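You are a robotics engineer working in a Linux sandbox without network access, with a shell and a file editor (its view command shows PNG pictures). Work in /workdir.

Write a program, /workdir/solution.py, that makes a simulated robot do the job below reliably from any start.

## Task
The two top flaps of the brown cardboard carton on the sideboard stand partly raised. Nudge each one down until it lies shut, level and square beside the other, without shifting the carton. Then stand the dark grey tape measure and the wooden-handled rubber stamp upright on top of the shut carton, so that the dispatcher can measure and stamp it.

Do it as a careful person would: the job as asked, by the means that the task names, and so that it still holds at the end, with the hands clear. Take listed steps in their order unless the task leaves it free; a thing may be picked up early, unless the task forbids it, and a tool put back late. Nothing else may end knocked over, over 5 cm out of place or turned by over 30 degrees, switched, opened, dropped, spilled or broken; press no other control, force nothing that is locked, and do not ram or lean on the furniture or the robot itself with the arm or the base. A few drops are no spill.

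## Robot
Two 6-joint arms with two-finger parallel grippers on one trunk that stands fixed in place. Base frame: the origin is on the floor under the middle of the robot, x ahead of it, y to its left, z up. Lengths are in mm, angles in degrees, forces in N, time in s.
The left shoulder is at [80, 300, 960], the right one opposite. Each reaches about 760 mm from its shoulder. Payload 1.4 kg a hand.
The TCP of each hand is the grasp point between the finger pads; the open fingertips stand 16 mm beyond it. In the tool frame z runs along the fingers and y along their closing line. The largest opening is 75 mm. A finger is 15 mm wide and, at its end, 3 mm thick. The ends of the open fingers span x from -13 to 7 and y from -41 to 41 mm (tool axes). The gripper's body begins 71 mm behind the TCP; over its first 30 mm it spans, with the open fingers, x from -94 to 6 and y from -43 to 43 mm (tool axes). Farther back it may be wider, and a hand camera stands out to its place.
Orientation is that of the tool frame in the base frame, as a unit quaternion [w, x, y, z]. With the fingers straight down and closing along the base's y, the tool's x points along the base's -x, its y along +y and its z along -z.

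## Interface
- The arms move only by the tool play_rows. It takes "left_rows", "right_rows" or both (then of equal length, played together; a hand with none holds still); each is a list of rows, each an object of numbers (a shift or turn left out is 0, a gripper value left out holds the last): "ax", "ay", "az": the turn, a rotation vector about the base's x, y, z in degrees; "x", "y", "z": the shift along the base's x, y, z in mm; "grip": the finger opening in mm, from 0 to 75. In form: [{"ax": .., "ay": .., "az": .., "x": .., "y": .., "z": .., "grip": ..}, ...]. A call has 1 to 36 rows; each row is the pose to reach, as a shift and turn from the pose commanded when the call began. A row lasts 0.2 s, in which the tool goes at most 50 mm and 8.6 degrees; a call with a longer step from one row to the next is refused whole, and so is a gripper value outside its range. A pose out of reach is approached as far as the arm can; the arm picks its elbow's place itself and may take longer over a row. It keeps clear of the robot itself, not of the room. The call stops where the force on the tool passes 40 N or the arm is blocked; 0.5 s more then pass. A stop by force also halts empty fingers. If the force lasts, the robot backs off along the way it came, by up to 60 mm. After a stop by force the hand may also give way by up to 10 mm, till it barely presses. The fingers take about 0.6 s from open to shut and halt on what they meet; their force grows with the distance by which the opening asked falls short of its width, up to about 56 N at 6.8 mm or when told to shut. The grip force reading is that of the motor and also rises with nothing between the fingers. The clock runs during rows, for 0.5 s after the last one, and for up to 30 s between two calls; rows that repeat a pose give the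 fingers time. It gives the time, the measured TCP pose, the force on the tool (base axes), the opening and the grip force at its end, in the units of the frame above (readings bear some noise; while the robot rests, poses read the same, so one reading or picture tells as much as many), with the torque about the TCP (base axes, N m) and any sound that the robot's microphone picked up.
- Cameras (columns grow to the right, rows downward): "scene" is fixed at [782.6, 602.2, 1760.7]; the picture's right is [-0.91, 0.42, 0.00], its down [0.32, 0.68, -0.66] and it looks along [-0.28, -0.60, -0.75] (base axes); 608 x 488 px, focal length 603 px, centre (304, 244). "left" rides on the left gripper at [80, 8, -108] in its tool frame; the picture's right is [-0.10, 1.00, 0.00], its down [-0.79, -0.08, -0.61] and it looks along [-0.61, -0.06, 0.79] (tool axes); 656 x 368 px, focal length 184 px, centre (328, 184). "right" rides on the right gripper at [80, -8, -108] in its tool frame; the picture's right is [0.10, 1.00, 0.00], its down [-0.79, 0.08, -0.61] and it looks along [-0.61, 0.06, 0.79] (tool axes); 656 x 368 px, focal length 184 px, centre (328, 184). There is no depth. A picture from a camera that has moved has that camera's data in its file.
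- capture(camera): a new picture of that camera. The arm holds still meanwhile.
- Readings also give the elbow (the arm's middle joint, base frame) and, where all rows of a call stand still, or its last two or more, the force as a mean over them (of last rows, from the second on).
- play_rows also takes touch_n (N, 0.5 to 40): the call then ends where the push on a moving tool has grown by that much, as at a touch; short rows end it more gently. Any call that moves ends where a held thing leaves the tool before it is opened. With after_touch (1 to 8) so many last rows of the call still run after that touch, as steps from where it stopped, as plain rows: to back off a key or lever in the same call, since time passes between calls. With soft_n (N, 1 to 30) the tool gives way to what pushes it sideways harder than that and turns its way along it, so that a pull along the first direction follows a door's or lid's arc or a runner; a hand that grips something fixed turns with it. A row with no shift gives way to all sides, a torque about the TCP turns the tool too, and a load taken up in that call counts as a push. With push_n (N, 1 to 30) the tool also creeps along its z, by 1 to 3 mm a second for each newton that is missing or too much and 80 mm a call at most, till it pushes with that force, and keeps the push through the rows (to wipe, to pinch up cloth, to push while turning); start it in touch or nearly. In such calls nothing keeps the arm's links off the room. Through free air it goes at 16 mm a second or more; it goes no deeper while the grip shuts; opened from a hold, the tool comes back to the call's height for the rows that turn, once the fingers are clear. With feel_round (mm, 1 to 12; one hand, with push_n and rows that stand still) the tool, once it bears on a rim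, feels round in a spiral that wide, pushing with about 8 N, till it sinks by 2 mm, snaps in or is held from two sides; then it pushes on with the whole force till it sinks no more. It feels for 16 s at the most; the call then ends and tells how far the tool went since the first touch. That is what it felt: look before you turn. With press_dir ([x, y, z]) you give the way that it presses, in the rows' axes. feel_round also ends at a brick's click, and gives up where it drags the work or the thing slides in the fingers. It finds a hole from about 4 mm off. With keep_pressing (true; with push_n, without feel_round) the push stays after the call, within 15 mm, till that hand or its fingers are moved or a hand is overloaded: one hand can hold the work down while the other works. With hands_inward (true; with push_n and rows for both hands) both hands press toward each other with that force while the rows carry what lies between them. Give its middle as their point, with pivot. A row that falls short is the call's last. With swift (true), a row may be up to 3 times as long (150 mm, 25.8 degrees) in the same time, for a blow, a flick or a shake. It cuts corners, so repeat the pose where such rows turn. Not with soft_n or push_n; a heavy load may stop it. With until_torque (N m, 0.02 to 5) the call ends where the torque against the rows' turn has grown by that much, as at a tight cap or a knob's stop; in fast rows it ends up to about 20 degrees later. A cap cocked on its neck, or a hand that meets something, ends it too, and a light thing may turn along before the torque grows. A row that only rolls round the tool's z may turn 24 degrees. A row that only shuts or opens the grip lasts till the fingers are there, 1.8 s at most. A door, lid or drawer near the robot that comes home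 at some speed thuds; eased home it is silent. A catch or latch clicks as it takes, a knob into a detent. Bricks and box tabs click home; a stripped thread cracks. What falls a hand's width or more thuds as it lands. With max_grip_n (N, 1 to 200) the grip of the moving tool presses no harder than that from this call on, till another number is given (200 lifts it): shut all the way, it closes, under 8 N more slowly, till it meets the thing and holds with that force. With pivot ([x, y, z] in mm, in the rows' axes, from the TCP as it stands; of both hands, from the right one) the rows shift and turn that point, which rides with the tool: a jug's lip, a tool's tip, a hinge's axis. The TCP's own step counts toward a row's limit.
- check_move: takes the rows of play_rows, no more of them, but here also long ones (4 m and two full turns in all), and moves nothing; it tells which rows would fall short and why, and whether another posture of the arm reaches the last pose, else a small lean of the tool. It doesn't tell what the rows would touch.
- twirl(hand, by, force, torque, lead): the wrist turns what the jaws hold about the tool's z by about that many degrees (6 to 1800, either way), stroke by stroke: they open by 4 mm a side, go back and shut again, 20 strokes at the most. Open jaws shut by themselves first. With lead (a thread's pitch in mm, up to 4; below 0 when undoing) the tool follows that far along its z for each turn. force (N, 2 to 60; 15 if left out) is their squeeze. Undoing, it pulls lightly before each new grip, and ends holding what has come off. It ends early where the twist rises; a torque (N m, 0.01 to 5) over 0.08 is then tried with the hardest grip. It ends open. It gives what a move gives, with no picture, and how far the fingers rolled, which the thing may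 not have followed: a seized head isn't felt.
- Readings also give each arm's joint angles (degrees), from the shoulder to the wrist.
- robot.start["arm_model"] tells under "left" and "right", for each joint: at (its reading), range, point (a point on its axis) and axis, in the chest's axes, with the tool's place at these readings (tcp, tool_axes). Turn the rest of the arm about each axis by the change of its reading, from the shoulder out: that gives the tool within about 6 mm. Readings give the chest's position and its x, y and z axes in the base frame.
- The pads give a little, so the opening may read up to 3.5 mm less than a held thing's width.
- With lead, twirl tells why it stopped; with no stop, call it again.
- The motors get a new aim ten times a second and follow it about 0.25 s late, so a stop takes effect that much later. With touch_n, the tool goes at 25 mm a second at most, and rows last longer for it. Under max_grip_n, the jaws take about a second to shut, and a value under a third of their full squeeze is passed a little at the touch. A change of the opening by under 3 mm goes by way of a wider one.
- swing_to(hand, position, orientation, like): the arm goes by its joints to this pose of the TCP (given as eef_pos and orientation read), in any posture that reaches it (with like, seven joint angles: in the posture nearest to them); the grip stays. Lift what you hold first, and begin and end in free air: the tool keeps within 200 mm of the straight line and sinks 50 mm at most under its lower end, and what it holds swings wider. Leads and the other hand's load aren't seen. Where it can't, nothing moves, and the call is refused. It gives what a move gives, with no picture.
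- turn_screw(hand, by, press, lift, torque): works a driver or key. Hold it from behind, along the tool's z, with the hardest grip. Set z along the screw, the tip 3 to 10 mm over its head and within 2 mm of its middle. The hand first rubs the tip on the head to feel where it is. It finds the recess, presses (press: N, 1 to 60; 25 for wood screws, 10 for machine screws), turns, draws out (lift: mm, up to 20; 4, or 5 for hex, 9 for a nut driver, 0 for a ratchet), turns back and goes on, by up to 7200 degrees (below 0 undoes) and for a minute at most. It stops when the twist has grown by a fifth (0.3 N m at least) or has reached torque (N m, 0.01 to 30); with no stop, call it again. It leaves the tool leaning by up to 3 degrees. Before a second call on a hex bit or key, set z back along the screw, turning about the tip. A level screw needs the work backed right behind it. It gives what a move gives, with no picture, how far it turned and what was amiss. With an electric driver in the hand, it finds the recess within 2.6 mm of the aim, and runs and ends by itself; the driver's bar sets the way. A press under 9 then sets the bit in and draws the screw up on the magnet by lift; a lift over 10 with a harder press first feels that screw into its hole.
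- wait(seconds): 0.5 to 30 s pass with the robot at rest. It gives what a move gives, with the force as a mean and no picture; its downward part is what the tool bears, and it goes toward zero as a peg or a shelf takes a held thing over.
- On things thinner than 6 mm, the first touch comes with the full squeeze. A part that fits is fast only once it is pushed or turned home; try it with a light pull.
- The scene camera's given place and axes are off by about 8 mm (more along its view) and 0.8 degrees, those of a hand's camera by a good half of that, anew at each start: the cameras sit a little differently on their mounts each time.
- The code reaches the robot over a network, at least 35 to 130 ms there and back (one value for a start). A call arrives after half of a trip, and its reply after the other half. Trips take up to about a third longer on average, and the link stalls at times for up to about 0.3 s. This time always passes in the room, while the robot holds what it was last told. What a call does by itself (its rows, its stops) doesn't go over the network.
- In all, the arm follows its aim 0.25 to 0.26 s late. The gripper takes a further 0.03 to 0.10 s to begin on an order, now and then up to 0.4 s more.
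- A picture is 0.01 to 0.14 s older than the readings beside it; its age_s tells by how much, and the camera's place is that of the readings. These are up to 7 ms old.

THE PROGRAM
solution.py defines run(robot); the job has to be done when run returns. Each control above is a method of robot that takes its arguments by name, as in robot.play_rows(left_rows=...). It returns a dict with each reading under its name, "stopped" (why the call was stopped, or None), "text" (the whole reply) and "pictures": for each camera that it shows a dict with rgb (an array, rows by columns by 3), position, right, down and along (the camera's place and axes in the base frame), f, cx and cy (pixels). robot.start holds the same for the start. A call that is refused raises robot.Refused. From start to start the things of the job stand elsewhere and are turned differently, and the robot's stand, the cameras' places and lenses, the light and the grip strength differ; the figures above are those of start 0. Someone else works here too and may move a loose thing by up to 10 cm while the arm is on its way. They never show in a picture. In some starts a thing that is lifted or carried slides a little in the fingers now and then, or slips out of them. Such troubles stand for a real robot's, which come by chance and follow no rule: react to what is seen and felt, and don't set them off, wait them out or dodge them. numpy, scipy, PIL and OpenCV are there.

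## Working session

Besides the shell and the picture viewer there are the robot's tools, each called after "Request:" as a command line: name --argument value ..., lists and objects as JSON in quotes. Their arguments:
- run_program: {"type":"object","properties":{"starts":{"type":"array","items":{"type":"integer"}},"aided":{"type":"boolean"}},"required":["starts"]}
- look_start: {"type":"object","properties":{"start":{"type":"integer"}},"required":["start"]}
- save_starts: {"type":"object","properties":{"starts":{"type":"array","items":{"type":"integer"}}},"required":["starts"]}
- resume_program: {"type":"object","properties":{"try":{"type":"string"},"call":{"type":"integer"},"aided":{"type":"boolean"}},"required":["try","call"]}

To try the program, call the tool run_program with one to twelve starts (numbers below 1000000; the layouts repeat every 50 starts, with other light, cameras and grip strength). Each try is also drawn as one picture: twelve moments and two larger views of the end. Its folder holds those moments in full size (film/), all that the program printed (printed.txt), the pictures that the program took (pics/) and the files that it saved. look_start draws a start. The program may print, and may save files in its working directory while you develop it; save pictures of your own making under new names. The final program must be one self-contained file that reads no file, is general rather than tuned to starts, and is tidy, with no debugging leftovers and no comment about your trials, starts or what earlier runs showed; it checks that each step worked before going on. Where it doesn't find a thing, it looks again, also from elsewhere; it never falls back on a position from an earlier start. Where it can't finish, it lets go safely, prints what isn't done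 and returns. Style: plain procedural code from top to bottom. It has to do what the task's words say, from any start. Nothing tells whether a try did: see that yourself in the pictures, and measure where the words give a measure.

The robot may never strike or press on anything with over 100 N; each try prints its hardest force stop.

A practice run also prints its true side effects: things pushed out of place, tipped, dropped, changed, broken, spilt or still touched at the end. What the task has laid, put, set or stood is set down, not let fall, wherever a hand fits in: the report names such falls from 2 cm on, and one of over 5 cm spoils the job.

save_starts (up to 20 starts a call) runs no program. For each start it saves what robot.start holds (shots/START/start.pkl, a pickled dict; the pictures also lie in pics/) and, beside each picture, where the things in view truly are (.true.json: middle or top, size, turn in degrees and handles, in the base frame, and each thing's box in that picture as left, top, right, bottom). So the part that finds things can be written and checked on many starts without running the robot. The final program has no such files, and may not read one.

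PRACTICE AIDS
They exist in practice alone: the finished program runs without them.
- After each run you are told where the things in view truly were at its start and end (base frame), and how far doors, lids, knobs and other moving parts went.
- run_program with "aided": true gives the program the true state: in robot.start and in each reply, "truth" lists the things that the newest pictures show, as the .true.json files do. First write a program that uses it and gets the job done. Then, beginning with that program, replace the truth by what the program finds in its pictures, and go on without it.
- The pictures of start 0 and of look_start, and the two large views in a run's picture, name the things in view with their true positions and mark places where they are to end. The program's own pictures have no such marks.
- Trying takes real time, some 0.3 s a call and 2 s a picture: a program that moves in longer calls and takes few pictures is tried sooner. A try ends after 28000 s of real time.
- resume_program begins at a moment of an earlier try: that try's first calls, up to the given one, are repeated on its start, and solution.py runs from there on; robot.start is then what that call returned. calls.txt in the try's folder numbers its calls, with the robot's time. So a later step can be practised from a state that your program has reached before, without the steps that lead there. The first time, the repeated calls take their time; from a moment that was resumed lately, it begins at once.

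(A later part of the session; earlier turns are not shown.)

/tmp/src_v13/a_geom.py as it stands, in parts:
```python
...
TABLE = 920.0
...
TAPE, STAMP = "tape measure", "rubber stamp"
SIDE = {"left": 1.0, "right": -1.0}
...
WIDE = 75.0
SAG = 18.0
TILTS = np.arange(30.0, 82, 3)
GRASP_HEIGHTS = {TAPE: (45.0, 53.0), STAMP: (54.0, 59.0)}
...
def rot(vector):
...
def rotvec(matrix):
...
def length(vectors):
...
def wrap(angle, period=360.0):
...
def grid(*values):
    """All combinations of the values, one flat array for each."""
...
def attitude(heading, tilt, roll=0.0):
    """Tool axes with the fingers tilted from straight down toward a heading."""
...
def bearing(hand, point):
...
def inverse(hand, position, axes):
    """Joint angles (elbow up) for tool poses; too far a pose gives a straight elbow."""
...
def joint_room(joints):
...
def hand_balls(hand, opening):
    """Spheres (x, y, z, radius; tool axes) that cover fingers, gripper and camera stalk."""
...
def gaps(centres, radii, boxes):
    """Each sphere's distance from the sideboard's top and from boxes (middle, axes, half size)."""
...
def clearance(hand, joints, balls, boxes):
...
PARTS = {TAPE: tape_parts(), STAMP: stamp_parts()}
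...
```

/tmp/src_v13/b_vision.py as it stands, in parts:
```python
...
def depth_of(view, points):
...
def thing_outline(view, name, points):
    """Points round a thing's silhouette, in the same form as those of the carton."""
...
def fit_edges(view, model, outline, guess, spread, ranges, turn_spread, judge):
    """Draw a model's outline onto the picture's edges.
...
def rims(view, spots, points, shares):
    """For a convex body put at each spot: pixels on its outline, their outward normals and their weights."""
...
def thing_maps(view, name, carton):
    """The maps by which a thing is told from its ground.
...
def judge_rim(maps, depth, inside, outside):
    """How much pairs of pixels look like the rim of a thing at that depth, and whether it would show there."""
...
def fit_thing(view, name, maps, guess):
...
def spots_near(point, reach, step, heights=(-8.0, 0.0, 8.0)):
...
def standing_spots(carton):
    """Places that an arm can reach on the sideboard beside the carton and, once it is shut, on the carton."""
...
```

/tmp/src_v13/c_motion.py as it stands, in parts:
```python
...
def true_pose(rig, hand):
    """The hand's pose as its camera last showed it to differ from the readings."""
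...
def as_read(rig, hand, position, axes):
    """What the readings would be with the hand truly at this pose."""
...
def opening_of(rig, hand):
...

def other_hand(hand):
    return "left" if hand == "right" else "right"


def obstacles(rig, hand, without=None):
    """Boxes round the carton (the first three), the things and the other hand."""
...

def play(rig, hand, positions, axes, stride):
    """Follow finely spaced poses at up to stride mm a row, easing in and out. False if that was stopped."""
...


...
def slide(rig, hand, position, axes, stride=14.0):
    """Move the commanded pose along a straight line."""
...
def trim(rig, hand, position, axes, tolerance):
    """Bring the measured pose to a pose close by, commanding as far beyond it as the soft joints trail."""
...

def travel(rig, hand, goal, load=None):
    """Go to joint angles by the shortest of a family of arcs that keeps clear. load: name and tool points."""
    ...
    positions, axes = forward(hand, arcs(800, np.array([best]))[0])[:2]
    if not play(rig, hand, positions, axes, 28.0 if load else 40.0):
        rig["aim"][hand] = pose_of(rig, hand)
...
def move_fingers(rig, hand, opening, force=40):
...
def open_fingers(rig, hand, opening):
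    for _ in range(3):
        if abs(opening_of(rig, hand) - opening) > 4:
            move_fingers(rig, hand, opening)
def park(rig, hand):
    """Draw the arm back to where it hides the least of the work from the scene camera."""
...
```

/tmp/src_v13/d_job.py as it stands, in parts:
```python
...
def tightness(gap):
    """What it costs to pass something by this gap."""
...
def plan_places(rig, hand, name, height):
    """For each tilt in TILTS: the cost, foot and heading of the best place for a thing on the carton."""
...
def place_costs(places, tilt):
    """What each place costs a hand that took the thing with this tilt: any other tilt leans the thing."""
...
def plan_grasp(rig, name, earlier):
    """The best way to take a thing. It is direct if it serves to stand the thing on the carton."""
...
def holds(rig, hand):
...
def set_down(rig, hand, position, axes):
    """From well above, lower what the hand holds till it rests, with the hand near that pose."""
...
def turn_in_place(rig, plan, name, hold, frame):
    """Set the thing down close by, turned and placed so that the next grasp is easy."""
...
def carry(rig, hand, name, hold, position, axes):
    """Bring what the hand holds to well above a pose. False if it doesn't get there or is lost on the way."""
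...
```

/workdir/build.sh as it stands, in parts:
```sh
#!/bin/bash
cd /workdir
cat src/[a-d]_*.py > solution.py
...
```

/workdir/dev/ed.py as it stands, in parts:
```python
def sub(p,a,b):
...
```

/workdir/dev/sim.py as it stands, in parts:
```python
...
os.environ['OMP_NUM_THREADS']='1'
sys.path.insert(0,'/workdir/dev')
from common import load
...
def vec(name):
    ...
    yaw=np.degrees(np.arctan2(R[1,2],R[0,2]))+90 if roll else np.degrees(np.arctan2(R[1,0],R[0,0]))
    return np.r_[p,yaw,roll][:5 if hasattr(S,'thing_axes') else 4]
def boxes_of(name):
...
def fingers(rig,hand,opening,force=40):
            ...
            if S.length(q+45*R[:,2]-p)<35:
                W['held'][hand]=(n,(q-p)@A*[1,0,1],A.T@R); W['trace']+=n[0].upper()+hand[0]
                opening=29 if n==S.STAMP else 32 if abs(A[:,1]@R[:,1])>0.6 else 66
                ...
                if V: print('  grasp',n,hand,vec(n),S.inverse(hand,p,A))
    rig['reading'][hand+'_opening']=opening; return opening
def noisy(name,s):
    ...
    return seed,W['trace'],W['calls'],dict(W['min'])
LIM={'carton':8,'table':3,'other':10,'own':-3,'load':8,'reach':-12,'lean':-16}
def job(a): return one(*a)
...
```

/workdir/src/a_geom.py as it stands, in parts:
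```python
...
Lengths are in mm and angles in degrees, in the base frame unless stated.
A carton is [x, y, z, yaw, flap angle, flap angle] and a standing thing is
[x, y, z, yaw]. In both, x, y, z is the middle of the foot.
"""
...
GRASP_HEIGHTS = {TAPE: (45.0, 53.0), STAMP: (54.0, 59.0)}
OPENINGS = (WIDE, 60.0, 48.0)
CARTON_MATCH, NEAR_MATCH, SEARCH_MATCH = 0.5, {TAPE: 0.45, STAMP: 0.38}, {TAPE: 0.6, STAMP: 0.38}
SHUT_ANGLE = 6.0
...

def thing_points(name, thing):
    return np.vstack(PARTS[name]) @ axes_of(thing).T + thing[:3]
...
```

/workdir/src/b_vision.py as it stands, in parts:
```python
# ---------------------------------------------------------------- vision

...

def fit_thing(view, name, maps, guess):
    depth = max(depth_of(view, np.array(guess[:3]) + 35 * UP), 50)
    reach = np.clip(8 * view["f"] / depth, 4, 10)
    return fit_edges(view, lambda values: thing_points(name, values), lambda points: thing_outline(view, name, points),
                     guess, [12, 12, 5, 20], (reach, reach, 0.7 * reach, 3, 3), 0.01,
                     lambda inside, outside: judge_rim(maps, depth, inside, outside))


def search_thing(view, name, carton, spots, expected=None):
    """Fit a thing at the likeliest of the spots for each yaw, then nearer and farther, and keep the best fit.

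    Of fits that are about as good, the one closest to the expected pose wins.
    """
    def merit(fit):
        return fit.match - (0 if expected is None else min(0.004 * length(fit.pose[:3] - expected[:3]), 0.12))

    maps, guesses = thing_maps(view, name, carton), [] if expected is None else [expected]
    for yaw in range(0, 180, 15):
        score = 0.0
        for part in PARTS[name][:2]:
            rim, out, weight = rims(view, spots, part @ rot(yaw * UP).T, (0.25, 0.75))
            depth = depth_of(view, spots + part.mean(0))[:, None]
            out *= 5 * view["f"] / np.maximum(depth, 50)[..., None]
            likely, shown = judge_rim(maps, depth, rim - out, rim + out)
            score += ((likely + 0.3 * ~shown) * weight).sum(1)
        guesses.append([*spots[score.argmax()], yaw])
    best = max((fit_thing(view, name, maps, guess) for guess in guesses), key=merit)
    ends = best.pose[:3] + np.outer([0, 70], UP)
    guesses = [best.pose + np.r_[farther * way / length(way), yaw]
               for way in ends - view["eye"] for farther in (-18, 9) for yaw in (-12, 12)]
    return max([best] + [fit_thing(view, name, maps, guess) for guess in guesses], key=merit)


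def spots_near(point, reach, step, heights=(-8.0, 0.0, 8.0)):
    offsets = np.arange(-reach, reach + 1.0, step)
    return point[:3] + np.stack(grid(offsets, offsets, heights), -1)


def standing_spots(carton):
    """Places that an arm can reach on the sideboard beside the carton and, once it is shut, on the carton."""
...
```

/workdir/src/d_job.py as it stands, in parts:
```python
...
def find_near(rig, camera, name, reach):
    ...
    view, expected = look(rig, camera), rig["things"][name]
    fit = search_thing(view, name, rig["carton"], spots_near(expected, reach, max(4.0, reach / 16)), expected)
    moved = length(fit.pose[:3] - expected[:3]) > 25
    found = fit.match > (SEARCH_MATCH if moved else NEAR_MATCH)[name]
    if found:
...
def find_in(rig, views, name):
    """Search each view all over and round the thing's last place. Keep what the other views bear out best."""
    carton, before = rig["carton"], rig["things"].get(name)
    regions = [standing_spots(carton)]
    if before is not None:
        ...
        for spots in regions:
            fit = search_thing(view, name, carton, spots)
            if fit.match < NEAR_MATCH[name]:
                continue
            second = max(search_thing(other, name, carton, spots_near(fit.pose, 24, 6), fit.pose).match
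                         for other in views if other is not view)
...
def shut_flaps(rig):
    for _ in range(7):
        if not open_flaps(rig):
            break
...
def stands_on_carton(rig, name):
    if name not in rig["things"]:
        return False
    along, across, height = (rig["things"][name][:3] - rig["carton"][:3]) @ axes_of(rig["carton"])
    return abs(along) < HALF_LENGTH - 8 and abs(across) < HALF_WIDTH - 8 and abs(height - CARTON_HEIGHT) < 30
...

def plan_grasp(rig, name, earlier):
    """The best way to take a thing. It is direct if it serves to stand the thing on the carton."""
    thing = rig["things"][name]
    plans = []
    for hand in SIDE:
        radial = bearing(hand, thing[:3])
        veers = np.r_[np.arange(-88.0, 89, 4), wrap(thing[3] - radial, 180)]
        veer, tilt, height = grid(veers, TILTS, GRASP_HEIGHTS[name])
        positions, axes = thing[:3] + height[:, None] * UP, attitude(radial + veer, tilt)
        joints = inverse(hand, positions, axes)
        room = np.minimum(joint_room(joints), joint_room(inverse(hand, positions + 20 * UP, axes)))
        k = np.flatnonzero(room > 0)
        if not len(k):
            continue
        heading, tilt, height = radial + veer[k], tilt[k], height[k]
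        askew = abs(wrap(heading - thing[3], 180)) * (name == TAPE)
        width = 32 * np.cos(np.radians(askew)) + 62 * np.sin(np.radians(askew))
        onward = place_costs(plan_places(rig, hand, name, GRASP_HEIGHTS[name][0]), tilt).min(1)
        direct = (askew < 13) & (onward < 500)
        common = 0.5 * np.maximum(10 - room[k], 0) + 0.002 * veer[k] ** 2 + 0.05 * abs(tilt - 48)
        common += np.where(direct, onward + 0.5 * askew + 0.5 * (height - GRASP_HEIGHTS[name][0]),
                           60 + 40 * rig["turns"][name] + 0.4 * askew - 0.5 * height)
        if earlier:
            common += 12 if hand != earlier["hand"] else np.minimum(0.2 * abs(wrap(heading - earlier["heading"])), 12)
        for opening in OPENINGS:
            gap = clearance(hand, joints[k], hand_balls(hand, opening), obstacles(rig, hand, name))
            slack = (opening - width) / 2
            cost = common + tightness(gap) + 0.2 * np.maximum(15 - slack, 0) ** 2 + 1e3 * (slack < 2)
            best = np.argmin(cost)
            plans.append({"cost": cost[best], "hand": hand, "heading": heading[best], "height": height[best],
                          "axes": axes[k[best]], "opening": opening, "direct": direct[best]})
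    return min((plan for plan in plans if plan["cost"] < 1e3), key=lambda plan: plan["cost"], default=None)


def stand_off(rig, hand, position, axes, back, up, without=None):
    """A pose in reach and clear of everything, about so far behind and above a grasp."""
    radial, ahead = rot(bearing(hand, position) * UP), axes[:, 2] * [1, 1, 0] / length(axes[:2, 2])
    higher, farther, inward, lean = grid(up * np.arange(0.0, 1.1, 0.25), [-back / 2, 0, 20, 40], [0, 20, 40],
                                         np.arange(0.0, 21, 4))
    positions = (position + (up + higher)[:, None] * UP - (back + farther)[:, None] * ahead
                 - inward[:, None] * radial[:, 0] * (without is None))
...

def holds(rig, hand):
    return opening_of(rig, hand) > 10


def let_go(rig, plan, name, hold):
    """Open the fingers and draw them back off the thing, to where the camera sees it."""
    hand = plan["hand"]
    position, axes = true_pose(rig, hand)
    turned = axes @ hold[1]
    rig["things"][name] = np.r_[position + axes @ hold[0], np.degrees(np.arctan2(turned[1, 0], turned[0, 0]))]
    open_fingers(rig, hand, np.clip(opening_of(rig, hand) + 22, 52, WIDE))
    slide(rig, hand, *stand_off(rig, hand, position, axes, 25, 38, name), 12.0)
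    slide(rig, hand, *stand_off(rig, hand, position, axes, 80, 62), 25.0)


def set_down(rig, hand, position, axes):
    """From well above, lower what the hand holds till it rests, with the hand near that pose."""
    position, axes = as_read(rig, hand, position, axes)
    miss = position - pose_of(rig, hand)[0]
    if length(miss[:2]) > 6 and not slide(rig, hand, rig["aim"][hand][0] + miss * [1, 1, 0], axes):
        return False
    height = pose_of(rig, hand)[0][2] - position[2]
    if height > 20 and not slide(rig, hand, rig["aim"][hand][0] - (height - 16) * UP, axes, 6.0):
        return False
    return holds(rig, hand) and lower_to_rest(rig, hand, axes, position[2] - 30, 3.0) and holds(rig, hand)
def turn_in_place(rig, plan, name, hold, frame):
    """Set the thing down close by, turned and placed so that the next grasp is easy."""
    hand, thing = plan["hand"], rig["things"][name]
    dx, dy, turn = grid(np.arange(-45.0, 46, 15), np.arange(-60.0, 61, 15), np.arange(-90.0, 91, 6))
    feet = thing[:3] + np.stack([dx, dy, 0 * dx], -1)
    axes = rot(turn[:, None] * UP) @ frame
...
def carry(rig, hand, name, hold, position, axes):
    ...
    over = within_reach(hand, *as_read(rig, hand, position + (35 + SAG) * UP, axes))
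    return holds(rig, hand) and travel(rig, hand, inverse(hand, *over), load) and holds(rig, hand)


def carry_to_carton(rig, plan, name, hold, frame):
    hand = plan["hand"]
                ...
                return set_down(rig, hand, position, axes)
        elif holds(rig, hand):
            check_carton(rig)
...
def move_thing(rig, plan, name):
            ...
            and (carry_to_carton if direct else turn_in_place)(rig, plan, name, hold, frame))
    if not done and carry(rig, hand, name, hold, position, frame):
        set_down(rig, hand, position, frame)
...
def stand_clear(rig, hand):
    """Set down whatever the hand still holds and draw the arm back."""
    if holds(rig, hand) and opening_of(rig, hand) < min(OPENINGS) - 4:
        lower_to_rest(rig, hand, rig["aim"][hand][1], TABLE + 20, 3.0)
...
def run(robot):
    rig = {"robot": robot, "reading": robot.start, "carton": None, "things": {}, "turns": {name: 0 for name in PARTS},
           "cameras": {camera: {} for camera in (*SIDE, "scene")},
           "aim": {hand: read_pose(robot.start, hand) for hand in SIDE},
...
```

View /tmp/a.png

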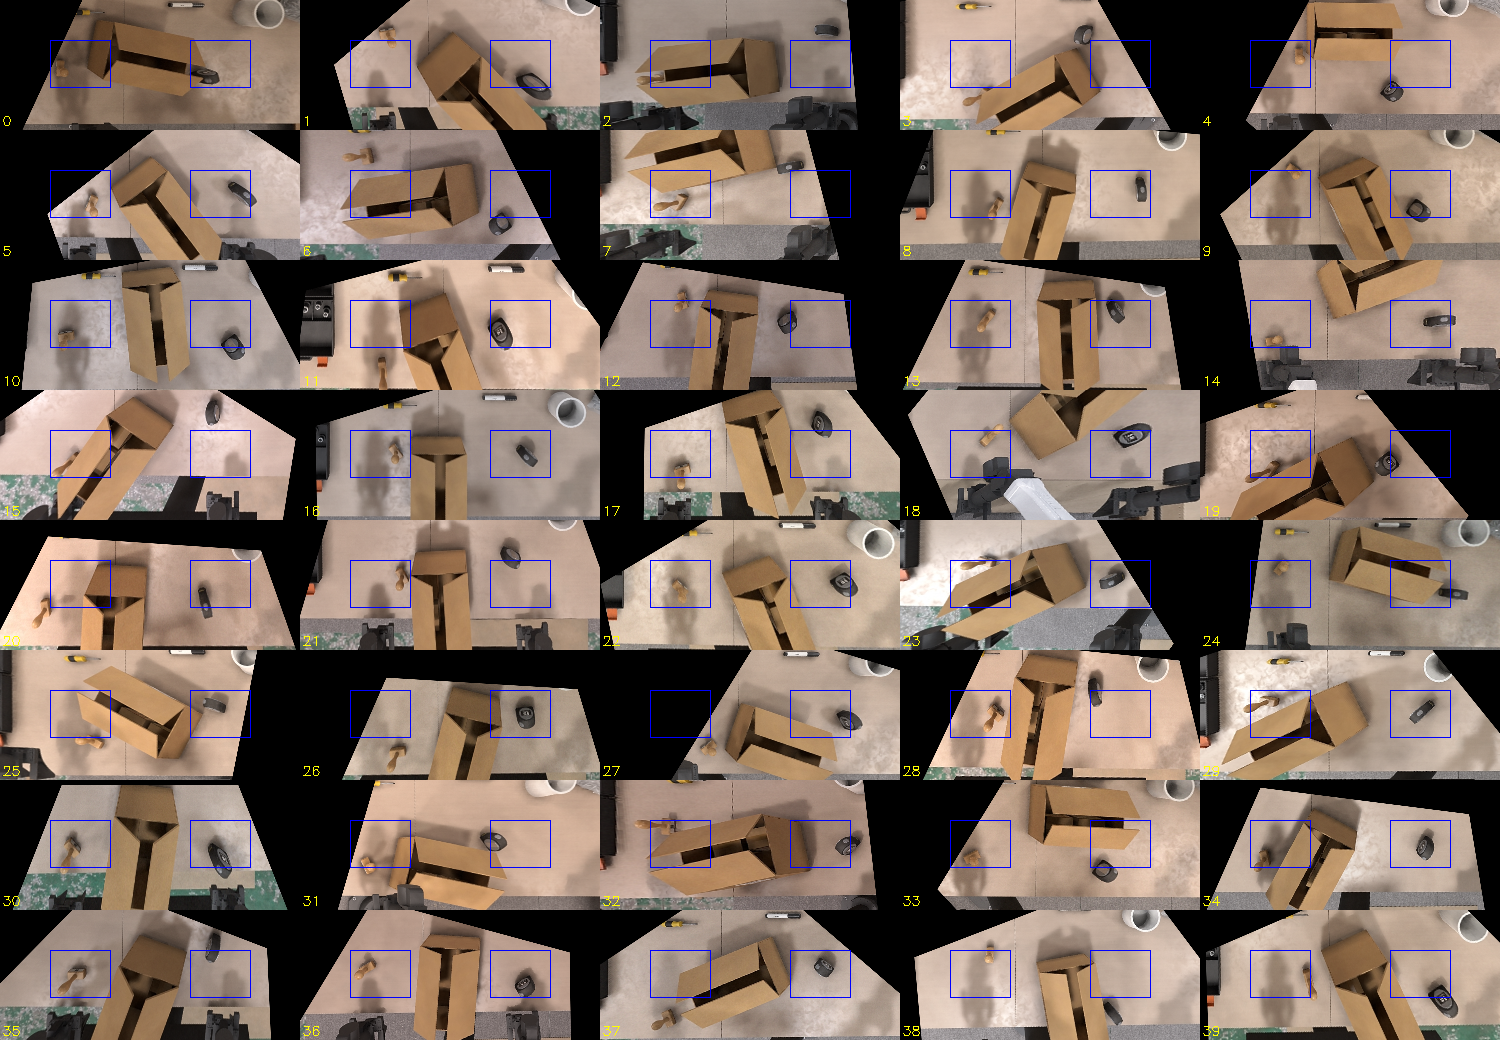

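```bash
cd /workdir && grep -h " o [1-6][0-9]\.[0-9] g " runs/01[0-3]*/log.txt | sed -E 's/.* o ([0-9.]+) g (-?[0-9.]+).*/\1 \2/' | python3 -c "
import sys,numpy as np
a=np.loadtxt(sys.stdin); h=a[a[:,0]<40]; o=a[a[:,0]>=40]
print(np.sort(h[:,1])[:8],h[:,1].max()); print(sorted(set(map(tuple,o[o[:,1]>3].round().tolist())))[:30])"
cat > dev/e.py <<'E'
import sys; sys.path.insert(0,'/workdir/dev')
from ed import *
sub(A,'''A carton is [x, y, z, yaw, flap angle, flap angle] and a standing thing is
[x, y, z, yaw]. In both, x, y, z is the middle of the foot.''','''A carton is [x, y, z, yaw, flap angle, flap angle]. A thing is [x, y, z, yaw, roll],
with roll 0 if it stands and 90 if it lies on its side. In both, x, y, z is the middle
of the side that it rests on.''')
sub(A,'''OPENINGS = (WIDE, 60.0, 48.0)
''','''LYING_GRASP_HEIGHTS = {TAPE: (31.0,), STAMP: (60.0,)}
LYING_HEADINGS = {TAPE: (0, 90, 180, 270), STAMP: (-40, -20, 0, 20, 40, 140, 160, 180, 200, 220)}
LYING_FOOT = np.array([0.0, 16.0, -35.0])
OPENINGS = (WIDE, 60.0, 48.0)
''')
between(A,'def thing_points','# ---------------------------------------------------------------- vision' if '- vision' in open(A).read() else None,'''def lies(thing):
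    return thing[4] > 45


def thing_frame(thing):
    """The middle of a thing's foot, and its axes."""
    axes = Rotation.from_euler("ZX", thing[..., 3:], degrees=True).as_matrix()
    return thing[..., :3] + (thing[..., 4:] > 45) * (axes @ LYING_FOOT), axes


def thing_at(foot, axes):
    """The thing that comes to rest when it is let go with this foot and these axes."""
    lying = axes[2, 2] < 0.7
    return np.r_[foot - lying * (axes @ LYING_FOOT), np.degrees(np.arctan2(axes[1, 0], axes[0, 0])), 90.0 * lying]


def thing_parts(name, thing):
    foot, axes = thing_frame(thing)
    return [foot + part @ axes.T for part in PARTS[name]]


def thing_boxes(name, thing):
    foot, axes = thing_frame(thing)
    return [(foot + axes @ (part.max(0) + part.min(0)) / 2, axes, np.ptp(part, axis=0) / 2) for part in PARTS[name]]


def grasp_point(thing, height):
    """Where the TCP goes to hold a thing at that height over its foot, with the fingertips off the ground."""
    foot, axes = thing_frame(thing)
    return foot + np.multiply.outer(height, axes[:, 2]) + 8 * UP * lies(thing)


''')
between(B,'def fit_thing','def spots_near','''def fit_thing(view, name, maps, guess):
    depth = max(depth_of(view, guess[:3] + 35 * UP), 50)
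    reach = np.clip(8 * view["f"] / depth, 4, 10)
    return fit_edges(view, lambda values: np.vstack(thing_parts(name, values)),
                     lambda points: thing_outline(view, name, points), guess, [12, 12, 5, 20, 0.01],
                     (reach, reach, 0.7 * reach, 3, 3), 0.01,
                     lambda inside, outside: judge_rim(maps, depth, inside, outside))


def search_thing(view, name, carton, spots, may_lie, expected=None):
    """Fit a thing at the likeliest of the spots for each turn, then nearer and farther, and keep the best fit.

    Of fits that are about as good, the one closest to the expected pose wins.
    """
    def merit(fit):
        change = 0 if expected is None else length((fit.pose - expected)[[0, 1, 2, 4]])
        return fit.match - min(0.004 * change, 0.12)

    maps, guesses = thing_maps(view, name, carton), [] if expected is None else [expected]
    for turn in [(yaw, 0) for yaw in range(0, 180, 15)] + [(yaw, 90) for yaw in range(0, 360, 20) if may_lie]:
        score = 0.0
        for part in thing_parts(name, np.r_[0, 0, 0, turn])[:2]:
            rim, out, weight = rims(view, spots, part, (0.25, 0.75))
            depth = depth_of(view, spots + part.mean(0))[:, None]
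            out *= 5 * view["f"] / np.maximum(depth, 50)[..., None]
            likely, shown = judge_rim(maps, depth, rim - out, rim + out)
            score += ((likely + 0.3 * ~shown) * weight).sum(1)
        guesses.append(np.r_[spots[score.argmax()], turn])
    best = max((fit_thing(view, name, maps, guess) for guess in guesses), key=merit)
    ends = best.pose[:3] + np.outer([0, 70], UP)
    guesses = [best.pose + np.r_[farther * way / length(way), yaw, 0]
               for way in ends - view["eye"] for farther in (-18, 9) for yaw in (-12, 12)]
    return max([best] + [fit_thing(view, name, maps, guess) for guess in guesses], key=merit)


''')
sub(B,'def standing_spots','def resting_spots')
sub(D,'standing_spots(carton)','resting_spots(carton)')
sub(D,'''    fit = search_thing(view, name, rig["carton"], spots_near(expected, reach, max(4.0, reach / 16)), expected)
    moved = length(fit.pose[:3] - expected[:3]) > 25
''','''    spots = spots_near(expected, reach, max(4.0, reach / 16))
    fit = search_thing(view, name, rig["carton"], spots, name in rig["handled"], expected)
    moved = length(fit.pose[:3] - expected[:3]) > 25 or lies(fit.pose) != lies(expected)
''')
sub(D,'''    carton, before = rig["carton"], rig["things"].get(name)
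''','''    carton, before, may_lie = rig["carton"], rig["things"].get(name), name in rig["handled"]
''')
sub(D,'search_thing(view, name, carton, spots)','search_thing(view, name, carton, spots, may_lie)')
sub(D,'spots_near(fit.pose, 24, 6), fit.pose)','spots_near(fit.pose, 24, 6), may_lie, fit.pose)')
sub(D,'''    if name not in rig["things"]:
        return False
    along''','''    if name not in rig["things"] or lies(rig["things"][name]):
        return False
    along''')
between(D,'def plan_grasp','def set_down','''def plan_grasp(rig, name, earlier):
    """The best way to take a thing. It is direct if it serves to stand the thing on the carton.

    A lying thing is best taken from its top end. The tape measure then barely fits, so the fingers come in level.
    """
    thing = rig["things"][name]
    lying, plans = lies(thing), []
    for hand in SIDE:
        radial, square = bearing(hand, thing[:3]), thing[3] + 90 * lying
        if lying:
            veer, tilt, height = grid(wrap(square - radial + LYING_HEADINGS[name]), TILTS, LYING_GRASP_HEIGHTS[name])
            askew = abs(wrap(radial + veer - square))
            width = np.full(len(veer), 66 if name == TAPE else 32)
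        else:
            veer, tilt, height = grid(np.r_[-88:89:4, wrap(square - radial, 180)], TILTS, GRASP_HEIGHTS[name])
            askew = abs(wrap(radial + veer - square, 180)) * (name == TAPE)
            width = 32 * np.cos(np.radians(askew)) + 62 * np.sin(np.radians(askew))
        heading = radial + veer
        positions, axes = grasp_point(thing, height), attitude(heading, tilt)
        lead = -38 * np.cross(axes[..., 1], UP) * (lying and name == TAPE)
        joints, lifted, behind = (inverse(hand, positions + shift, axes) for shift in (0, 20 * UP, 20 * UP + lead))
        room = np.minimum(joint_room(joints), joint_room(lifted))
        k = np.flatnonzero((room > 0) & (clearance(hand, joints, hand_balls(hand, WIDE), []) > 4))
        if not len(k):
            continue
        onward = place_costs(plan_places(rig, hand, name, GRASP_HEIGHTS[name][0]), tilt).min(1)
        direct = (askew < 13) & (onward < 500) & (not lying)
        common = 0.5 * np.maximum(10 - room, 0) + 0.002 * veer ** 2 + (1.5 if lying else 0.05) * abs(tilt - 48)
        common += np.where(direct, onward + 0.5 * askew + 0.5 * (height - GRASP_HEIGHTS[name][0]),
                           60 + 40 * rig["turns"][name] + 0.4 * askew - 0.5 * height)
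        if earlier:
            common += 12 if hand != earlier["hand"] else np.minimum(0.2 * abs(wrap(heading - earlier["heading"])), 12)
        for opening in OPENINGS:
            gap = np.min([clearance(hand, pose[k], hand_balls(hand, opening), obstacles(rig, hand, name))
                          for pose in ((lifted, behind) if lying else (joints,))], 0)
            slack = (opening - width[k]) / 2
            cost = common[k] + tightness(gap) + 0.2 * np.maximum(15 - slack, 0) ** 2 + 1e3 * (slack < 2)
            best = k[np.argmin(cost)]
            plans.append({"cost": cost.min(), "hand": hand, "heading": heading[best], "height": height[best],
                          "position": positions[best] + lead[best], "axes": axes[best], "opening": opening,
                          "direct": direct[best]})
    return min((plan for plan in plans if plan["cost"] < 1e3), key=lambda plan: plan["cost"], default=None)


def stand_off(rig, hand, name, position, axes, far):
    """A pose behind and above a grasp, with a clear straight way to it: just off the thing, or far for a view."""
    back, up = (80, 62) if far else (22, 40)
    radial, ahead = rot(bearing(hand, position) * UP), axes[:, 2] * [1, 1, 0] / length(axes[:2, 2])
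    higher, farther, inward, lean = grid(up * np.arange(0.0, 1.1, 0.25), [-back, -back / 2, 0, 20, 40],
                                         [0, 20, 40] if far else [0], np.arange(0.0, 21, 4))
    positions = (position + (up + higher)[:, None] * UP - (back + farther)[:, None] * ahead
                 - inward[:, None] * radial[:, 0])
    leant = rot(-lean[:, None] * radial[:, 1]) @ axes
    start, joints = inverse(hand, position, axes), inverse(hand, positions, leant)
    balls, boxes = hand_balls(hand, opening_of(rig, hand)), obstacles(rig, hand, name)
    cost = tightness(clearance(hand, joints, balls, obstacles(rig, hand) if far else boxes) - 5)
    for share in (0.25, 0.5, 0.75):
        cost += 0.5 * tightness(clearance(hand, start + share * (joints - start), balls, boxes))
    positions, leant = as_read(rig, hand, positions, leant)
    beyond = np.maximum(-joint_room(inverse(hand, positions, leant)), 0)
    best = np.argmin(cost + 0.3 * higher + 0.2 * abs(farther) + 0.25 * inward + lean + 200 * beyond)
    return positions[best], leant[best]


def alike(plan, other, distance, angle):
    return (plan["hand"] == other["hand"] and length(plan["position"] - other["position"]) < distance
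            and length(rotvec(plan["axes"] @ other["axes"].T)) < angle)


def approach(rig, name):
    """Bring the open fingers round a thing, looking and planning anew at each stage. Gives the plan, or None."""
    plan = above = None
    for _ in range(7):
        earlier, plan = plan, plan_grasp(rig, name, plan)
        if plan is None:
            return None
        hand, position, axes = plan["hand"], plan["position"], plan["axes"]
        if above and alike(plan, earlier, 20, 12):
            break
        park(rig, other_hand(hand))
        if earlier and alike(plan, earlier, 45, 20):
            open_fingers(rig, hand, plan["opening"])
            above = stand_off(rig, hand, name, position, axes, far=False)
            arrived = travel(rig, hand, inverse(hand, *above), 20.0) and trim(rig, hand, *above, 5.0)
        else:
            above = None
            arrived = travel(rig, hand, inverse(hand, *stand_off(rig, hand, name, position, axes, far=True)))
            check_carton(rig)
        if not (arrived and find_near(rig, hand, name, 20.0 if above else 120.0)):
            return None
    else:
        return None
    open_fingers(rig, hand, plan["opening"])
    spot, pose = rig["things"][name][:3], as_read(rig, hand, position + 3 * UP, axes)
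    arrived = slide(rig, hand, *pose) and trim(rig, hand, *pose, 5.0)
    if not (arrived and find_near(rig, hand, name, 20.0) and length(rig["things"][name][:3] - spot) < 25):
        slide(rig, hand, *above)
        return None
    trim(rig, hand, *as_read(rig, hand, grasp_point(rig["things"][name], plan["height"]), axes), 3.5)
    return plan


def let_go(rig, hand, name, hold):
    """Open the fingers and draw them back off the thing, to where the camera sees it."""
    position, axes = true_pose(rig, hand)
    rig["things"][name] = thing_at(position + axes @ hold[0], axes @ hold[1])
    open_fingers(rig, hand, np.clip(opening_of(rig, hand) + 22, 52, WIDE))
    slide(rig, hand, *stand_off(rig, hand, name, position, axes, far=False), 12.0)
    travel(rig, hand, inverse(hand, *stand_off(rig, hand, name, position, axes, far=True)), 25.0)


''')
sub(D,'''    """Set the thing down close by, turned and placed so that the next grasp is easy."""
    hand, thing = plan["hand"], rig["things"][name]
''','''    """Set the thing down close by, turned and placed so that the next grasp is easy."""
    hand, thing = plan["hand"], rig["things"][name]
    rig["turns"][name] += 1
''')
sub(D,'inverse(hand, *over), load)','inverse(hand, *over), 28.0, load)')
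sub(D,'def carry_to_carton','''def put_upright(rig, plan, name, hold):
    """Set a thing that lay on its side down before the shoulder: upright, or else with its top end to the arm."""
    hand = plan["hand"]
    things = np.stack(grid(np.arange(490.0, 611, 20), SIDE[hand] * np.arange(200.0, 381, 30), TABLE,
                           np.arange(0.0, 360, 4), [0, 8, 90]), -1)
    feet, frames = thing_frame(things)
    axes, lying = frames @ hold[1].T, lies(things.T)
    positions, boxes = feet - axes @ hold[0], obstacles(rig, hand, name)
    joints = inverse(hand, positions + 15 * UP * lying[:, None], axes)
    room = np.minimum(joint_room(joints), joint_room(inverse(hand, positions + 45 * UP, axes)))
    k = np.flatnonzero(room > 0)
    if not len(k):
        return False
    veer = abs(wrap(things[:, 3] + 90 - bearing(hand, feet)))
    cost = np.where(lying, 100 + 0.5 * veer, 2 * things[:, 4]) + 2 * np.maximum(8 - room, 0)
    cost += 0.03 * length(feet - rig["things"][name][:3]) + tightness(gaps(things[:, :3] + 120 * UP, 85, boxes))
    best = k[np.argmin(cost[k] + 0.5 * tightness(clearance(hand, joints[k], hand_balls(hand, WIDE), boxes)))]
    pose = positions[best], axes[best]
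    return carry(rig, hand, name, hold, *pose) and set_down(rig, hand, *pose)


def carry_to_carton''')
between(D,'''    hand = plan["hand"]
    width = move_fingers''','''    if not done and carry''','''    hand = plan["hand"]
    width = move_fingers(rig, hand, 0.0)
    rig["handled"].add(name)
    (position, frame), thing = true_pose(rig, hand), rig["things"][name]
    if name == TAPE and width < 36 and not lies(thing):
        thing[3] = np.degrees(np.arctan2(frame[1, 2], frame[0, 2]))
    (foot, turned), (aim, axes) = thing_frame(thing), rig["aim"][hand]
    hold = (foot - position) @ frame, frame.T @ turned
    hold[0][1] -= (grasp_point(thing, plan["height"]) - position) @ frame[:, 1]
    if not (holds(rig, hand) and slide(rig, hand, aim + (25 + SAG) * UP, axes) and holds(rig, hand)):
        done = False
    elif lies(thing):
        done = put_upright(rig, plan, name, hold)
    elif plan["direct"] and width < 38:
        done = carry_to_carton(rig, plan, name, hold, frame)
    else:
        done = turn_in_place(rig, plan, name, hold, frame)
''')
sub(D,'let_go(rig, plan, name, hold)','let_go(rig, hand, name, hold)')
sub(D,'''    for _ in range(7):
        if not seen or''','''    for _ in range(9):
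        if not seen or''')
sub(D,'    if holds(rig, hand) and opening_of(rig, hand) < min(OPENINGS) - 4:','    if holds(rig, hand):')
sub(D,'''"things": {}, "turns": {name: 0 for name in PARTS},
           "cameras"''','''"things": {}, "handled": set(),
           "turns": {name: 0 for name in PARTS}, "cameras"''')
sub(C,'def travel(rig, hand, goal, load=None):','def travel(rig, hand, goal, stride=40.0, load=None):')
sub(C,'axes, 28.0 if load else 40.0)','axes, stride)')
sub(C,'def other_hand','''def holds(rig, hand):
    return opening_of(rig, hand) > 10 and rig["reading"][hand + "_gripper_force"] > 8


def other_hand''')
sub(C,'        if abs(opening_of(rig, hand) - opening) > 4:','        if abs(opening_of(rig, hand) - opening) > 4 or holds(rig, hand):')
sub('/workdir/dev/sim.py',"    rig['reading'][hand+'_opening']=opening;","    rig['reading'][hand+'_gripper_force']=36*(hand in W['held']); rig['reading'][hand+'_opening']=opening;")
sub('/workdir/dev/sim.py',"(n,(q-p)@A*[1,0,1],A.T@R)","(n,(q-p)@A-[0,(q+(33 if n==S.TAPE else 60)*R[:,2]-p)@A[:,1],0],A.T@R)")
sub('/workdir/dev/sim.py',"'own':-3","'own':-11")
E
python3 dev/e.py && ./build.sh && export OMP_NUM_THREADS=1 OPENBLAS_NUM_THREADS=1 && (python3 dev/sim.py 0 200) 2>&1 | tail -40 | cut -c1-200
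```

```text
[ 0.1  0.1 29.6 29.7 29.8 29.9 29.9 29.9] 41.0
[(64.0, 37.0), (64.0, 38.0), (65.0, 39.0), (65.0, 40.0), (66.0, 38.0), (66.0, 39.0)]
multiprocessing.pool.RemoteTraceback: 
"""
Traceback (most recent call last):
  File "/workdir/dev/sim.py", line 116, in job
    def job(a): return one(*a)
                       ~~~^^^^
  File "/workdir/dev/sim.py", line 113, in one
    S.run(types.SimpleNamespace(start=d,Refused=KeyboardInterrupt))
    ~~~~~^^^^^^^^^^^^^^^^^^^^^^^^^^^^^^^^^^^^^^^^^^^^^^^^^^^^^^^^^^
  File "<string>", line 1293, in run
  File "<string>", line 1267, in do_job
  File "<string>", line 1242, in stand_on_carton
  File "<string>", line 966, in stands_on_carton
  File "<string>", line 209, in lies
IndexError: index 4 is out of bounds for axis 0 with size 4
"""

The above exception was the direct cause of the following exception:

Traceback (most recent call last):
  File "/workdir/dev/sim.py", line 120, in <module>
    for seed,tr,n,m in (map if V else mp.Pool(2).imap)(job,[(s,mode) for s in range(a,b)]):
                       ~~~~~~~~~~~~~~~~~~~~~~~~~~~~~~~^^^^^^^^^^^^^^^^^^^^^^^^^^^^^^^^^^^^
IndexError: index 4 is out of bounds for axis 0 with size 4
```

```bash
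cd /workdir && sed -i "s/'thing_axes'/'thing_frame'/" dev/sim.py && grep -H " o [1-3][0-9]\.[0-9] g 0" runs/01[0-3]*/log.txt | sed -E 's/ +/ /g' | cut -c1-250; export OMP_NUM_THREADS=1 OPENBLAS_NUM_THREADS=1 && (timeout 570 python3 dev/sim.py 0 140) 2>&1 | tail -30 | cut -c1-200
```

```text
runs/012_start716/log.txt:[ 45 95.2] . r 3 -> [ 541.3 -278.9 1034.1] A(h49 t56 r-2) F [ 7. -2.7 1.8] T [-0.03, 0.05, 0.05] o 18.6 g 0.1 
runs/013_start2457/log.txt:[ 48 92.5] . r 9 -> [ 612.6 -203.4 1024.6] A(h58 t50 r-7) F [-11.4 1.5 -5.6] T [-0.03, -0.12, -0.04] o 26.1 g 0.1 STOP stopped in row 9 (right hand): the held thing left the tool; the commanded pose is now the measured one 
73 TlU^ RlU RlU^  | lean -18 slide<lower<set_down
123 TrU TrU^ RlU^  | carton 7 slide<lower<set_down
134 TrU^ RlU^  | other 7 slide<raise_hand
{'notdone': 0, 'hit': np.int64(0), 'lean': 1, 'carton': 1, 'other': 1} calls 26.7 grips 2.17 316s
```

```bash
cd /workdir && export OMP_NUM_THREADS=1 OPENBLAS_NUM_THREADS=1 && (timeout 280 python3 dev/sim.py 0 40 LtA; timeout 280 python3 dev/sim.py 0 40 LsA) 2>&1 | tail -90 | sed -E 's/\. +/ /g' | cut -c1-170
```

```text
0 [ 529 252 1066 6 90.] gap1 TlU^ RlL RlU RlU^  | 
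1 [622 138 936 147 90.] gap38 TrU TrU^ ? ? ? ? ? ? ? ? ? ? ? ? ? ? ? ? ? ? NOTDONE  | 
2 [459 276 936 33 90.] gap43 TrU TrU^ RlL RlU RlU^  | 
3 [410 198 936 58 90.] gap20 TrU TrU^ RlL RlU RlU^  | 
4 [ 606 155 1066 29 90.] gap1 TrU^ RlL RlU RlU^  | 
5 [ 431 63 1066 103 90.] gap1 TrU^ RlL RlU RlU^  | 
6 [ 472 71 1066 119 90.] gap1 TrU^ RlL RlU RlU^  | 
7 [ 555 134 1066 81 90.] gap1 TrU TrU^ RlL RlU RlU^  | 
8 [ 486 146 1066 -76 90.] gap1 TrU^ RlU RlU^  | 
9 [ 545 19 1066 -80 90.] gap1 TrU^ RrU RrU^  | other -6 slide<trim<approach
10 [ 524 35 1066 54 90.] gap1 TrU^ RrL RrU RrU^  | other 8 slide<let_go<move_thing
11 [440 335 936 10 90.] gap90 TrU^ RlU RlU^  | 
12 [622 276 936 65 90.] gap50 TlU^ RlL RlU RlU^  | carton 8 travel<carry<carry_to_carton
13 [575 307 936 1 90.] gap214 TrU^ RlU RlU^  | 
14 [513 278 936 23 90.] gap135 TrU TrU^ RlL RlU RlU^  | 
15 [ 550 144 1066 16 90.] gap1 TrU^ RlL RlU RlU^  | carton 4 slide<lower<set_down | other -5 slide<move_thing | table -3 slide<lower<set_down
16 [ 507 157 1066 -71 90.] gap1 TrU^ RlU RlU^  | 
17 [ 564 15 1066 133 90.] gap1 TrU^ RlL RlU RlU^  | table 0 slide<lower<set_down
18 [565 199 936 30 90.] gap33 TrU^ RlL RlU RlU^  | 
19 [ 475 187 1066 157 90.] gap1 TrU^ RlU RlU^  | 
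20 [497 349 936 188 90.] gap123 TrU^ RlU RlU^  | table 3 slide<let_go<move_thing
21 [ 533 78 1066 32 90.] gap1 TrU^ ? ? ? ? ? ? ? ? ? ? ? ? ? ? ? ? ? ? NOTDONE  | other 3 slide<set_down<carry_to_carton
22 [493 148 936 235 90.] gap25 TrU^ RlU RlU^  | 
23 [ 539 153 1066 41 90.] gap1 TrU TrU^ RlL RlU RlU^  | 
24 [607 117 936 182 90.] gap24 TrU^ RlU RlU^  | 
25 [413 135 936 132 90.] gap43 TrU^ RlU RlU^  | 
26 [ 403 21 1066 61 90.] gap1 TrU TrU^ RlL RlU RlU^  | 
27 [ 401 45 1066 116 90.] gap1 TrU^ RrL RrU RrU^  | 
28 [ 579 74 1066 12 90.] gap1 TrU^ RlL RlU RlU^  | table 2 slide<let_go<move_thing | other 9 slide<let_go<move_thing
29 [554 302 936 95 90.] gap11 TrU^ ? RlL RlU RlU^  | carton 7 slide<let_go<move_thing
30 [607 175 936 213 90.] gap27 TrU^ RlU RlU^  | 
31 [ 426 123 1066 170 90.] gap1 TrU^ RlU RlU^  | 
32 [592 205 936 116 90.] gap120 TrU^ RlL RlU RlU^  | 
33 [512 172 936 92 90.] gap82 TrU^ RlL RlU RlU^  | 
34 [482 384 936 234 90.] gap96 TrU^ RlU RlU^  | 
35 [553 244 936 -19 90.] gap83 TrU^ RlU RlU^  | 
36 [541 221 936 145 90.] gap128 TrU^ RlL RlU RlU^  | 
37 [ 487 51 1066 253 90.] gap1 TrU^ RlU RlU^  | 
38 [546 155 936 14 90.] gap28 TrU^ RlL RlU RlU^  | 
39 [ 556 11 1066 237 90.] gap1 TrU^ RlU RlU^  | 
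{'notdone': 2, 'hit': np.int64(0), 'other': 5, 'carton': 3, 'table': 4} calls 41.5 grips 3.62 138s
```

```bash
cd /workdir && export OMP_NUM_THREADS=1 OPENBLAS_NUM_THREADS=1 && (timeout 200 python3 -u dev/sim.py 0 40 LtA) 2>&1 | tail -90 | sed -E 's/\. +/ /g; s/(\? ){5,}/?? /' | cut -c1-170
```

```text
0 [ 520 8 1066 6 90.] gap-0 ?? RlU^ ? ? ? ? ? ? ? ? ? NOTDONE  | 
1 [ 529 -122 1066 -18 90.] gap-0 ?? RlU^ ? ? ? ? ? ? ? ? ? NOTDONE  | 
2 [ 595 -224 936 33 90.] gap104 ?? RlU^ ? ? ? ? ? ? ? ? ? NOTDONE  | 
3 [ 603 -154 1066 210 90.] gap-0 ?? RlU^ ? ? ? ? ? ? ? ? ? NOTDONE  | 
4 [ 598 78 1066 29 90.] gap-0 ?? RlU RlU^ ? ? ? ? ? ? ? ? ? NOTDONE  | 
5 [ 440 -95 1066 103 90.] gap-0 ?? RlU^ ? ? ? ? ? ? ? ? ? NOTDONE  | 
6 [ 504 -208 936 135 90.] gap30 ?? RlU^ ? ? ? ? ? ? ? ? ? NOTDONE  | 
7 [ 609 -71 1066 81 90.] gap-0 ?? RlU^ ? ? ? ? ? ? ? ? ? NOTDONE  | 
8 [ 529 -257 936 -76 90.] gap158 ?? RlU^ ? ? ? ? ? ? ? ? ? NOTDONE  | 
```

```bash
cd /workdir && export OMP_NUM_THREADS=1 OPENBLAS_NUM_THREADS=1 && (V=2 timeout 20 python3 -u dev/sim.py 8 9 LtA) 2>&1 | head -14 | sed -E 's/\. +/ /g; s/(\? ){5,}/?? /' | cut -c1-170
```

```text
    travel<go_to_lookout<survey left [ 304 321 1125.] [  9 -17 87 78 80 16.]
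    travel<go_to_lookout<survey right [ 304 -321 1125.] [ -9 -17 87 78 100 -16.]
    travel<park<approach left [ 339 300 1147.] [  0 -12 80 75 90 0.]
    travel<approach<appr right [ 408 -290 1020.] [ -4 -15 119 30 104 -13.]
    travel<approach<appr right [ 479 -264 998.] [  2 1 110 22 100 -9.]
    slide<approach<appr right [ 496 -263 962.] [  2 6 113 14 98 -8.]
    slide<trim<approach right [ 526 -257 959.] [  3 12 106 14 98 -7.]
    slide<trim<approach right [ 532 -256 959.] [  3 14 105 14 98 -7.]
    slide<let_go<move_thing right [ 510 -261 999.] [  3 7 103 22 98 -7.]
    travel<let_go<move_thing right [ 454 -275 1021.] [  1 -5 111 27 100 -9.]
    travel<go_to_lookout<find_anew left [ 304 321 1125.] [  9 -17 87 78 80 16.]
    travel<go_to_lookout<find_anew right [ 304 -321 1125.] [ -9 -17 87 78 100 -16.]
    travel<park<approach left [ 339 300 1147.] [  0 -12 80 75 90 0.]
    travel<approach<appr right [ 418 -287 1022.] [ -2 -13 117 29 102 -11.]
```

```bash
cd /workdir && python3 - <<'E'
import sys; sys.path.insert(0,'/workdir/dev')
from ed import *
between('/workdir/dev/sim.py','def vec(name):','def boxes_of','''def vec(name): return S.thing_at(*W['things'][name])
''')
E
export OMP_NUM_THREADS=1 OPENBLAS_NUM_THREADS=1 && (timeout 330 python3 -u dev/sim.py 0 40 LtA; timeout 230 python3 -u dev/sim.py 0 40 Ls) 2>&1 | tail -90 | sed -E 's/\. +/ /g; s/(\? ){5,}/?? /g' | cut -c1-170
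```

```text
0 [ 523 -26 1050 6 90.] gap-0 TrL TrU TrU^ RlU^  | 
1 [ 518 -156 1050 -18 90.] gap-0 TrU TrU^ RlU^  | 
2 [ 614 -254 920 33 90.] gap104 TrL TrU TrU^ RlU^  | 
3 [ 586 -124 1050 -150 90.] gap-0 TrL TrU TrU^ RlU^  | 
4 [ 615 47 1050 29 90.] gap-0 TrU TrU^ RlU^  | table -13 slide<lower<set_down | own -12 slide<let_go<move_thing
5 [ 474 -87 1050 103 90.] gap-0 TlL TlU TlU^ RlU^  | carton -0 slide<trim<approach | table 0 slide<lower<set_down
6 [ 529 -183 920 135 90.] gap30 TrL TrL TrU TrU^ RlU^  | carton 8 slide<lower<set_down
7 [ 644 -77 1050 81 90.] gap-0 TrL TrL TrU TrU^ RlU^  | table -16 slide<lower<set_down
8 [ 495 -265 920 -76 90.] gap158 TrU TrU^ RlU^  | 
9 [ 491 -101 1050 -80 90.] gap-0 TrU TrU^ RlU^  | 
10 [ 551 -72 1050 54 90.] gap-0 TrL TrU TrU^ RlU^  | 
11 [ 584 -103 920 10 90.] gap55 TrL TrU TrU^ RlU^  | 
12 [595 -61 920 65 90.] gap10 TrL TrU TrU^ RlU^  | 
13 [ 442 -99 1050 94 90.] gap-0 TlL TlU TlU^ RlU^  | table 2 slide<lower<set_down
14 [ 639 -147 1050 -102 90.] gap-0 TrU TrU^ RlU^  | 
15 [ 670 -146 920 -56 90.] gap19 TrU TrU^ RlU^  | load 8 travel<carry<put_upright
16 [512 -89 920 125 90.] gap9 ? TrL TrL TrU TrU^ RlU^  | carton 7 slide<trim<approach
17 [ 619 -95 1050 133 90.] gap-0 TrL TrL TrU TrU^ RlU^  | table -0 slide<lower<set_down
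18 [ 584 -185 920 30 90.] gap45 TrL TrU TrU^ RlU^  | 
19 [ 453 -85 1050 -166 90.] gap-0 TlU TlU ? TlU^ RlU^  | carton 6 slide<trim<approach
20 [ 518 -84 920 -172 90.] gap74 TrL TrU TrU^ RlU^  | 
21 [ 516 24 1050 -118 90.] gap-0 TlU TlU^ RlU^  | 
22 [ 486 -249 920 -125 90.] gap96 TrU TrU^ RlU^  | 
23 [ 543 -78 1050 41 90.] gap-0 TrL TrU TrU^ RlU^  | 
24 [ 540 -313 920 -178 90.] gap90 TrL TrU TrU^ RlU^  | 
25 [ 595 -231 920 -77 90.] gap26 ?? RrU^ ?? NOTDONE  | 
26 [ 462 -141 1050 61 90.] gap-0 TrL TrU TrU^ RlU^  | 
27 [ 467 -146 1050 116 90.] gap-0 TlL TlU TlU^ RlU^  | carton 0 slide<trim<approach | table 0 slide<lower<set_down
28 [ 601 -69 1050 12 90.] gap-0 TrL TrU TrU^ RlU^  | 
29 [ 555 -288 920 95 90.] gap190 TrL TrL TrU TrU^ RlU^  | 
30 [ 566 -233 920 -147 90.] gap133 TrU TrU^ RlU^  | 
31 [ 441 56 1050 170 90.] gap-0 TlL TlU TlU^ RlU^  | 
32 [ 556 -367 920 116 90.] gap100 TrL TrL TrU TrU^ RlU^  | 
33 [ 522 -139 920 92 90.] gap33 TrL TrL TrU TrU^ RlU^  | 
34 [ 504 -229 920 -126 90.] gap176 TrU TrU^ RlU^  | 
35 [ 622 -158 1050 -19 90.] gap-0 TrU TrU^ RlU^  | 
36 [ 505 -263 920 145 90.] gap113 TrL TrU TrU^ RlU^  | 
37 [ 512 -159 1050 -107 90.] gap-0 TrU TrU^ RlU^  | 
38 [ 434 -159 1050 14 90.] gap-0 TrL TrU TrU^ RlU^  | 
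39 [ 522 -57 1050 -123 90.] gap-0 TlU TlU^ RlU^  | carton 8 slide<trim<approach
{'notdone': 1, 'hit': np.int64(1), 'table': 6, 'own': 1, 'carton': 6, 'load': 1} calls 44.7 grips 3.77 169s
1 [641 168 920 147 90.] gap38 TrU TrU^ RlL RlU RlU^  | carton -11 slide<trim<approach
4 [ 623 124 1050 29 90.] gap1 TlU ? TlU ? TlU ? TlU ? TlU ? TlU ? TlU ? TlU ? TlU ? RlL RlU RlU^ TrU^  | table -2 slide<lower<set_down
9 [ 511 13 1050 -80 90.] gap1 TrU^ ? RlU RlU^  | other 6 slide<trim<approach
10 [ 552 14 1050 54 90.] gap1 TrU^ RlL RlU RlU^  | carton 3 slide<lower<set_down | table -5 slide<lower<set_down
12 [653 261 920 65 90.] gap50 TlU^ RlL RlU RlU^  | carton 8 travel<carry<carry_to_carton
15 [ 560 111 1050 16 90.] gap1 TrU^ ?? NOTDONE  | other -3 slide<set_down<carry_to_carton
17 [ 590 39 1050 133 90.] gap1 TrU^ RlL RlU RlU^  | carton 7 slide<approach<appr | table -9 slide<lower<set_down
21 [ 552 49 1050 32 90.] gap1 TrU^ ?? NOTDONE  | other -1 slide<set_down<carry_to_carton
28 [ 586 40 1050 12 90.] gap1 TrU^ RlL^ ? RlL^ ? RlL^ ? RlL^ ? RlL^ ? RlL^ ? RlL RlU RlU^  | carton 2 slide<approach<appr | table -14 slide<lower<set_down
29 [588 305 920 95 90.] gap11 TrU^ RlL ? RlL ? RlL ? RlL ? RlL ? RlL ? RlL ? RlL ? RlL ? RlL ? RlL ? RlL ? RlL ? RlL ? RlL ? RlL ? RlL ? RlL ? NOTDONE  | 
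{'notdone': 3, 'hit': np.int64(1), 'carton': 5, 'table': 4, 'other': 3} calls 51.4 grips 4.40 204s
```

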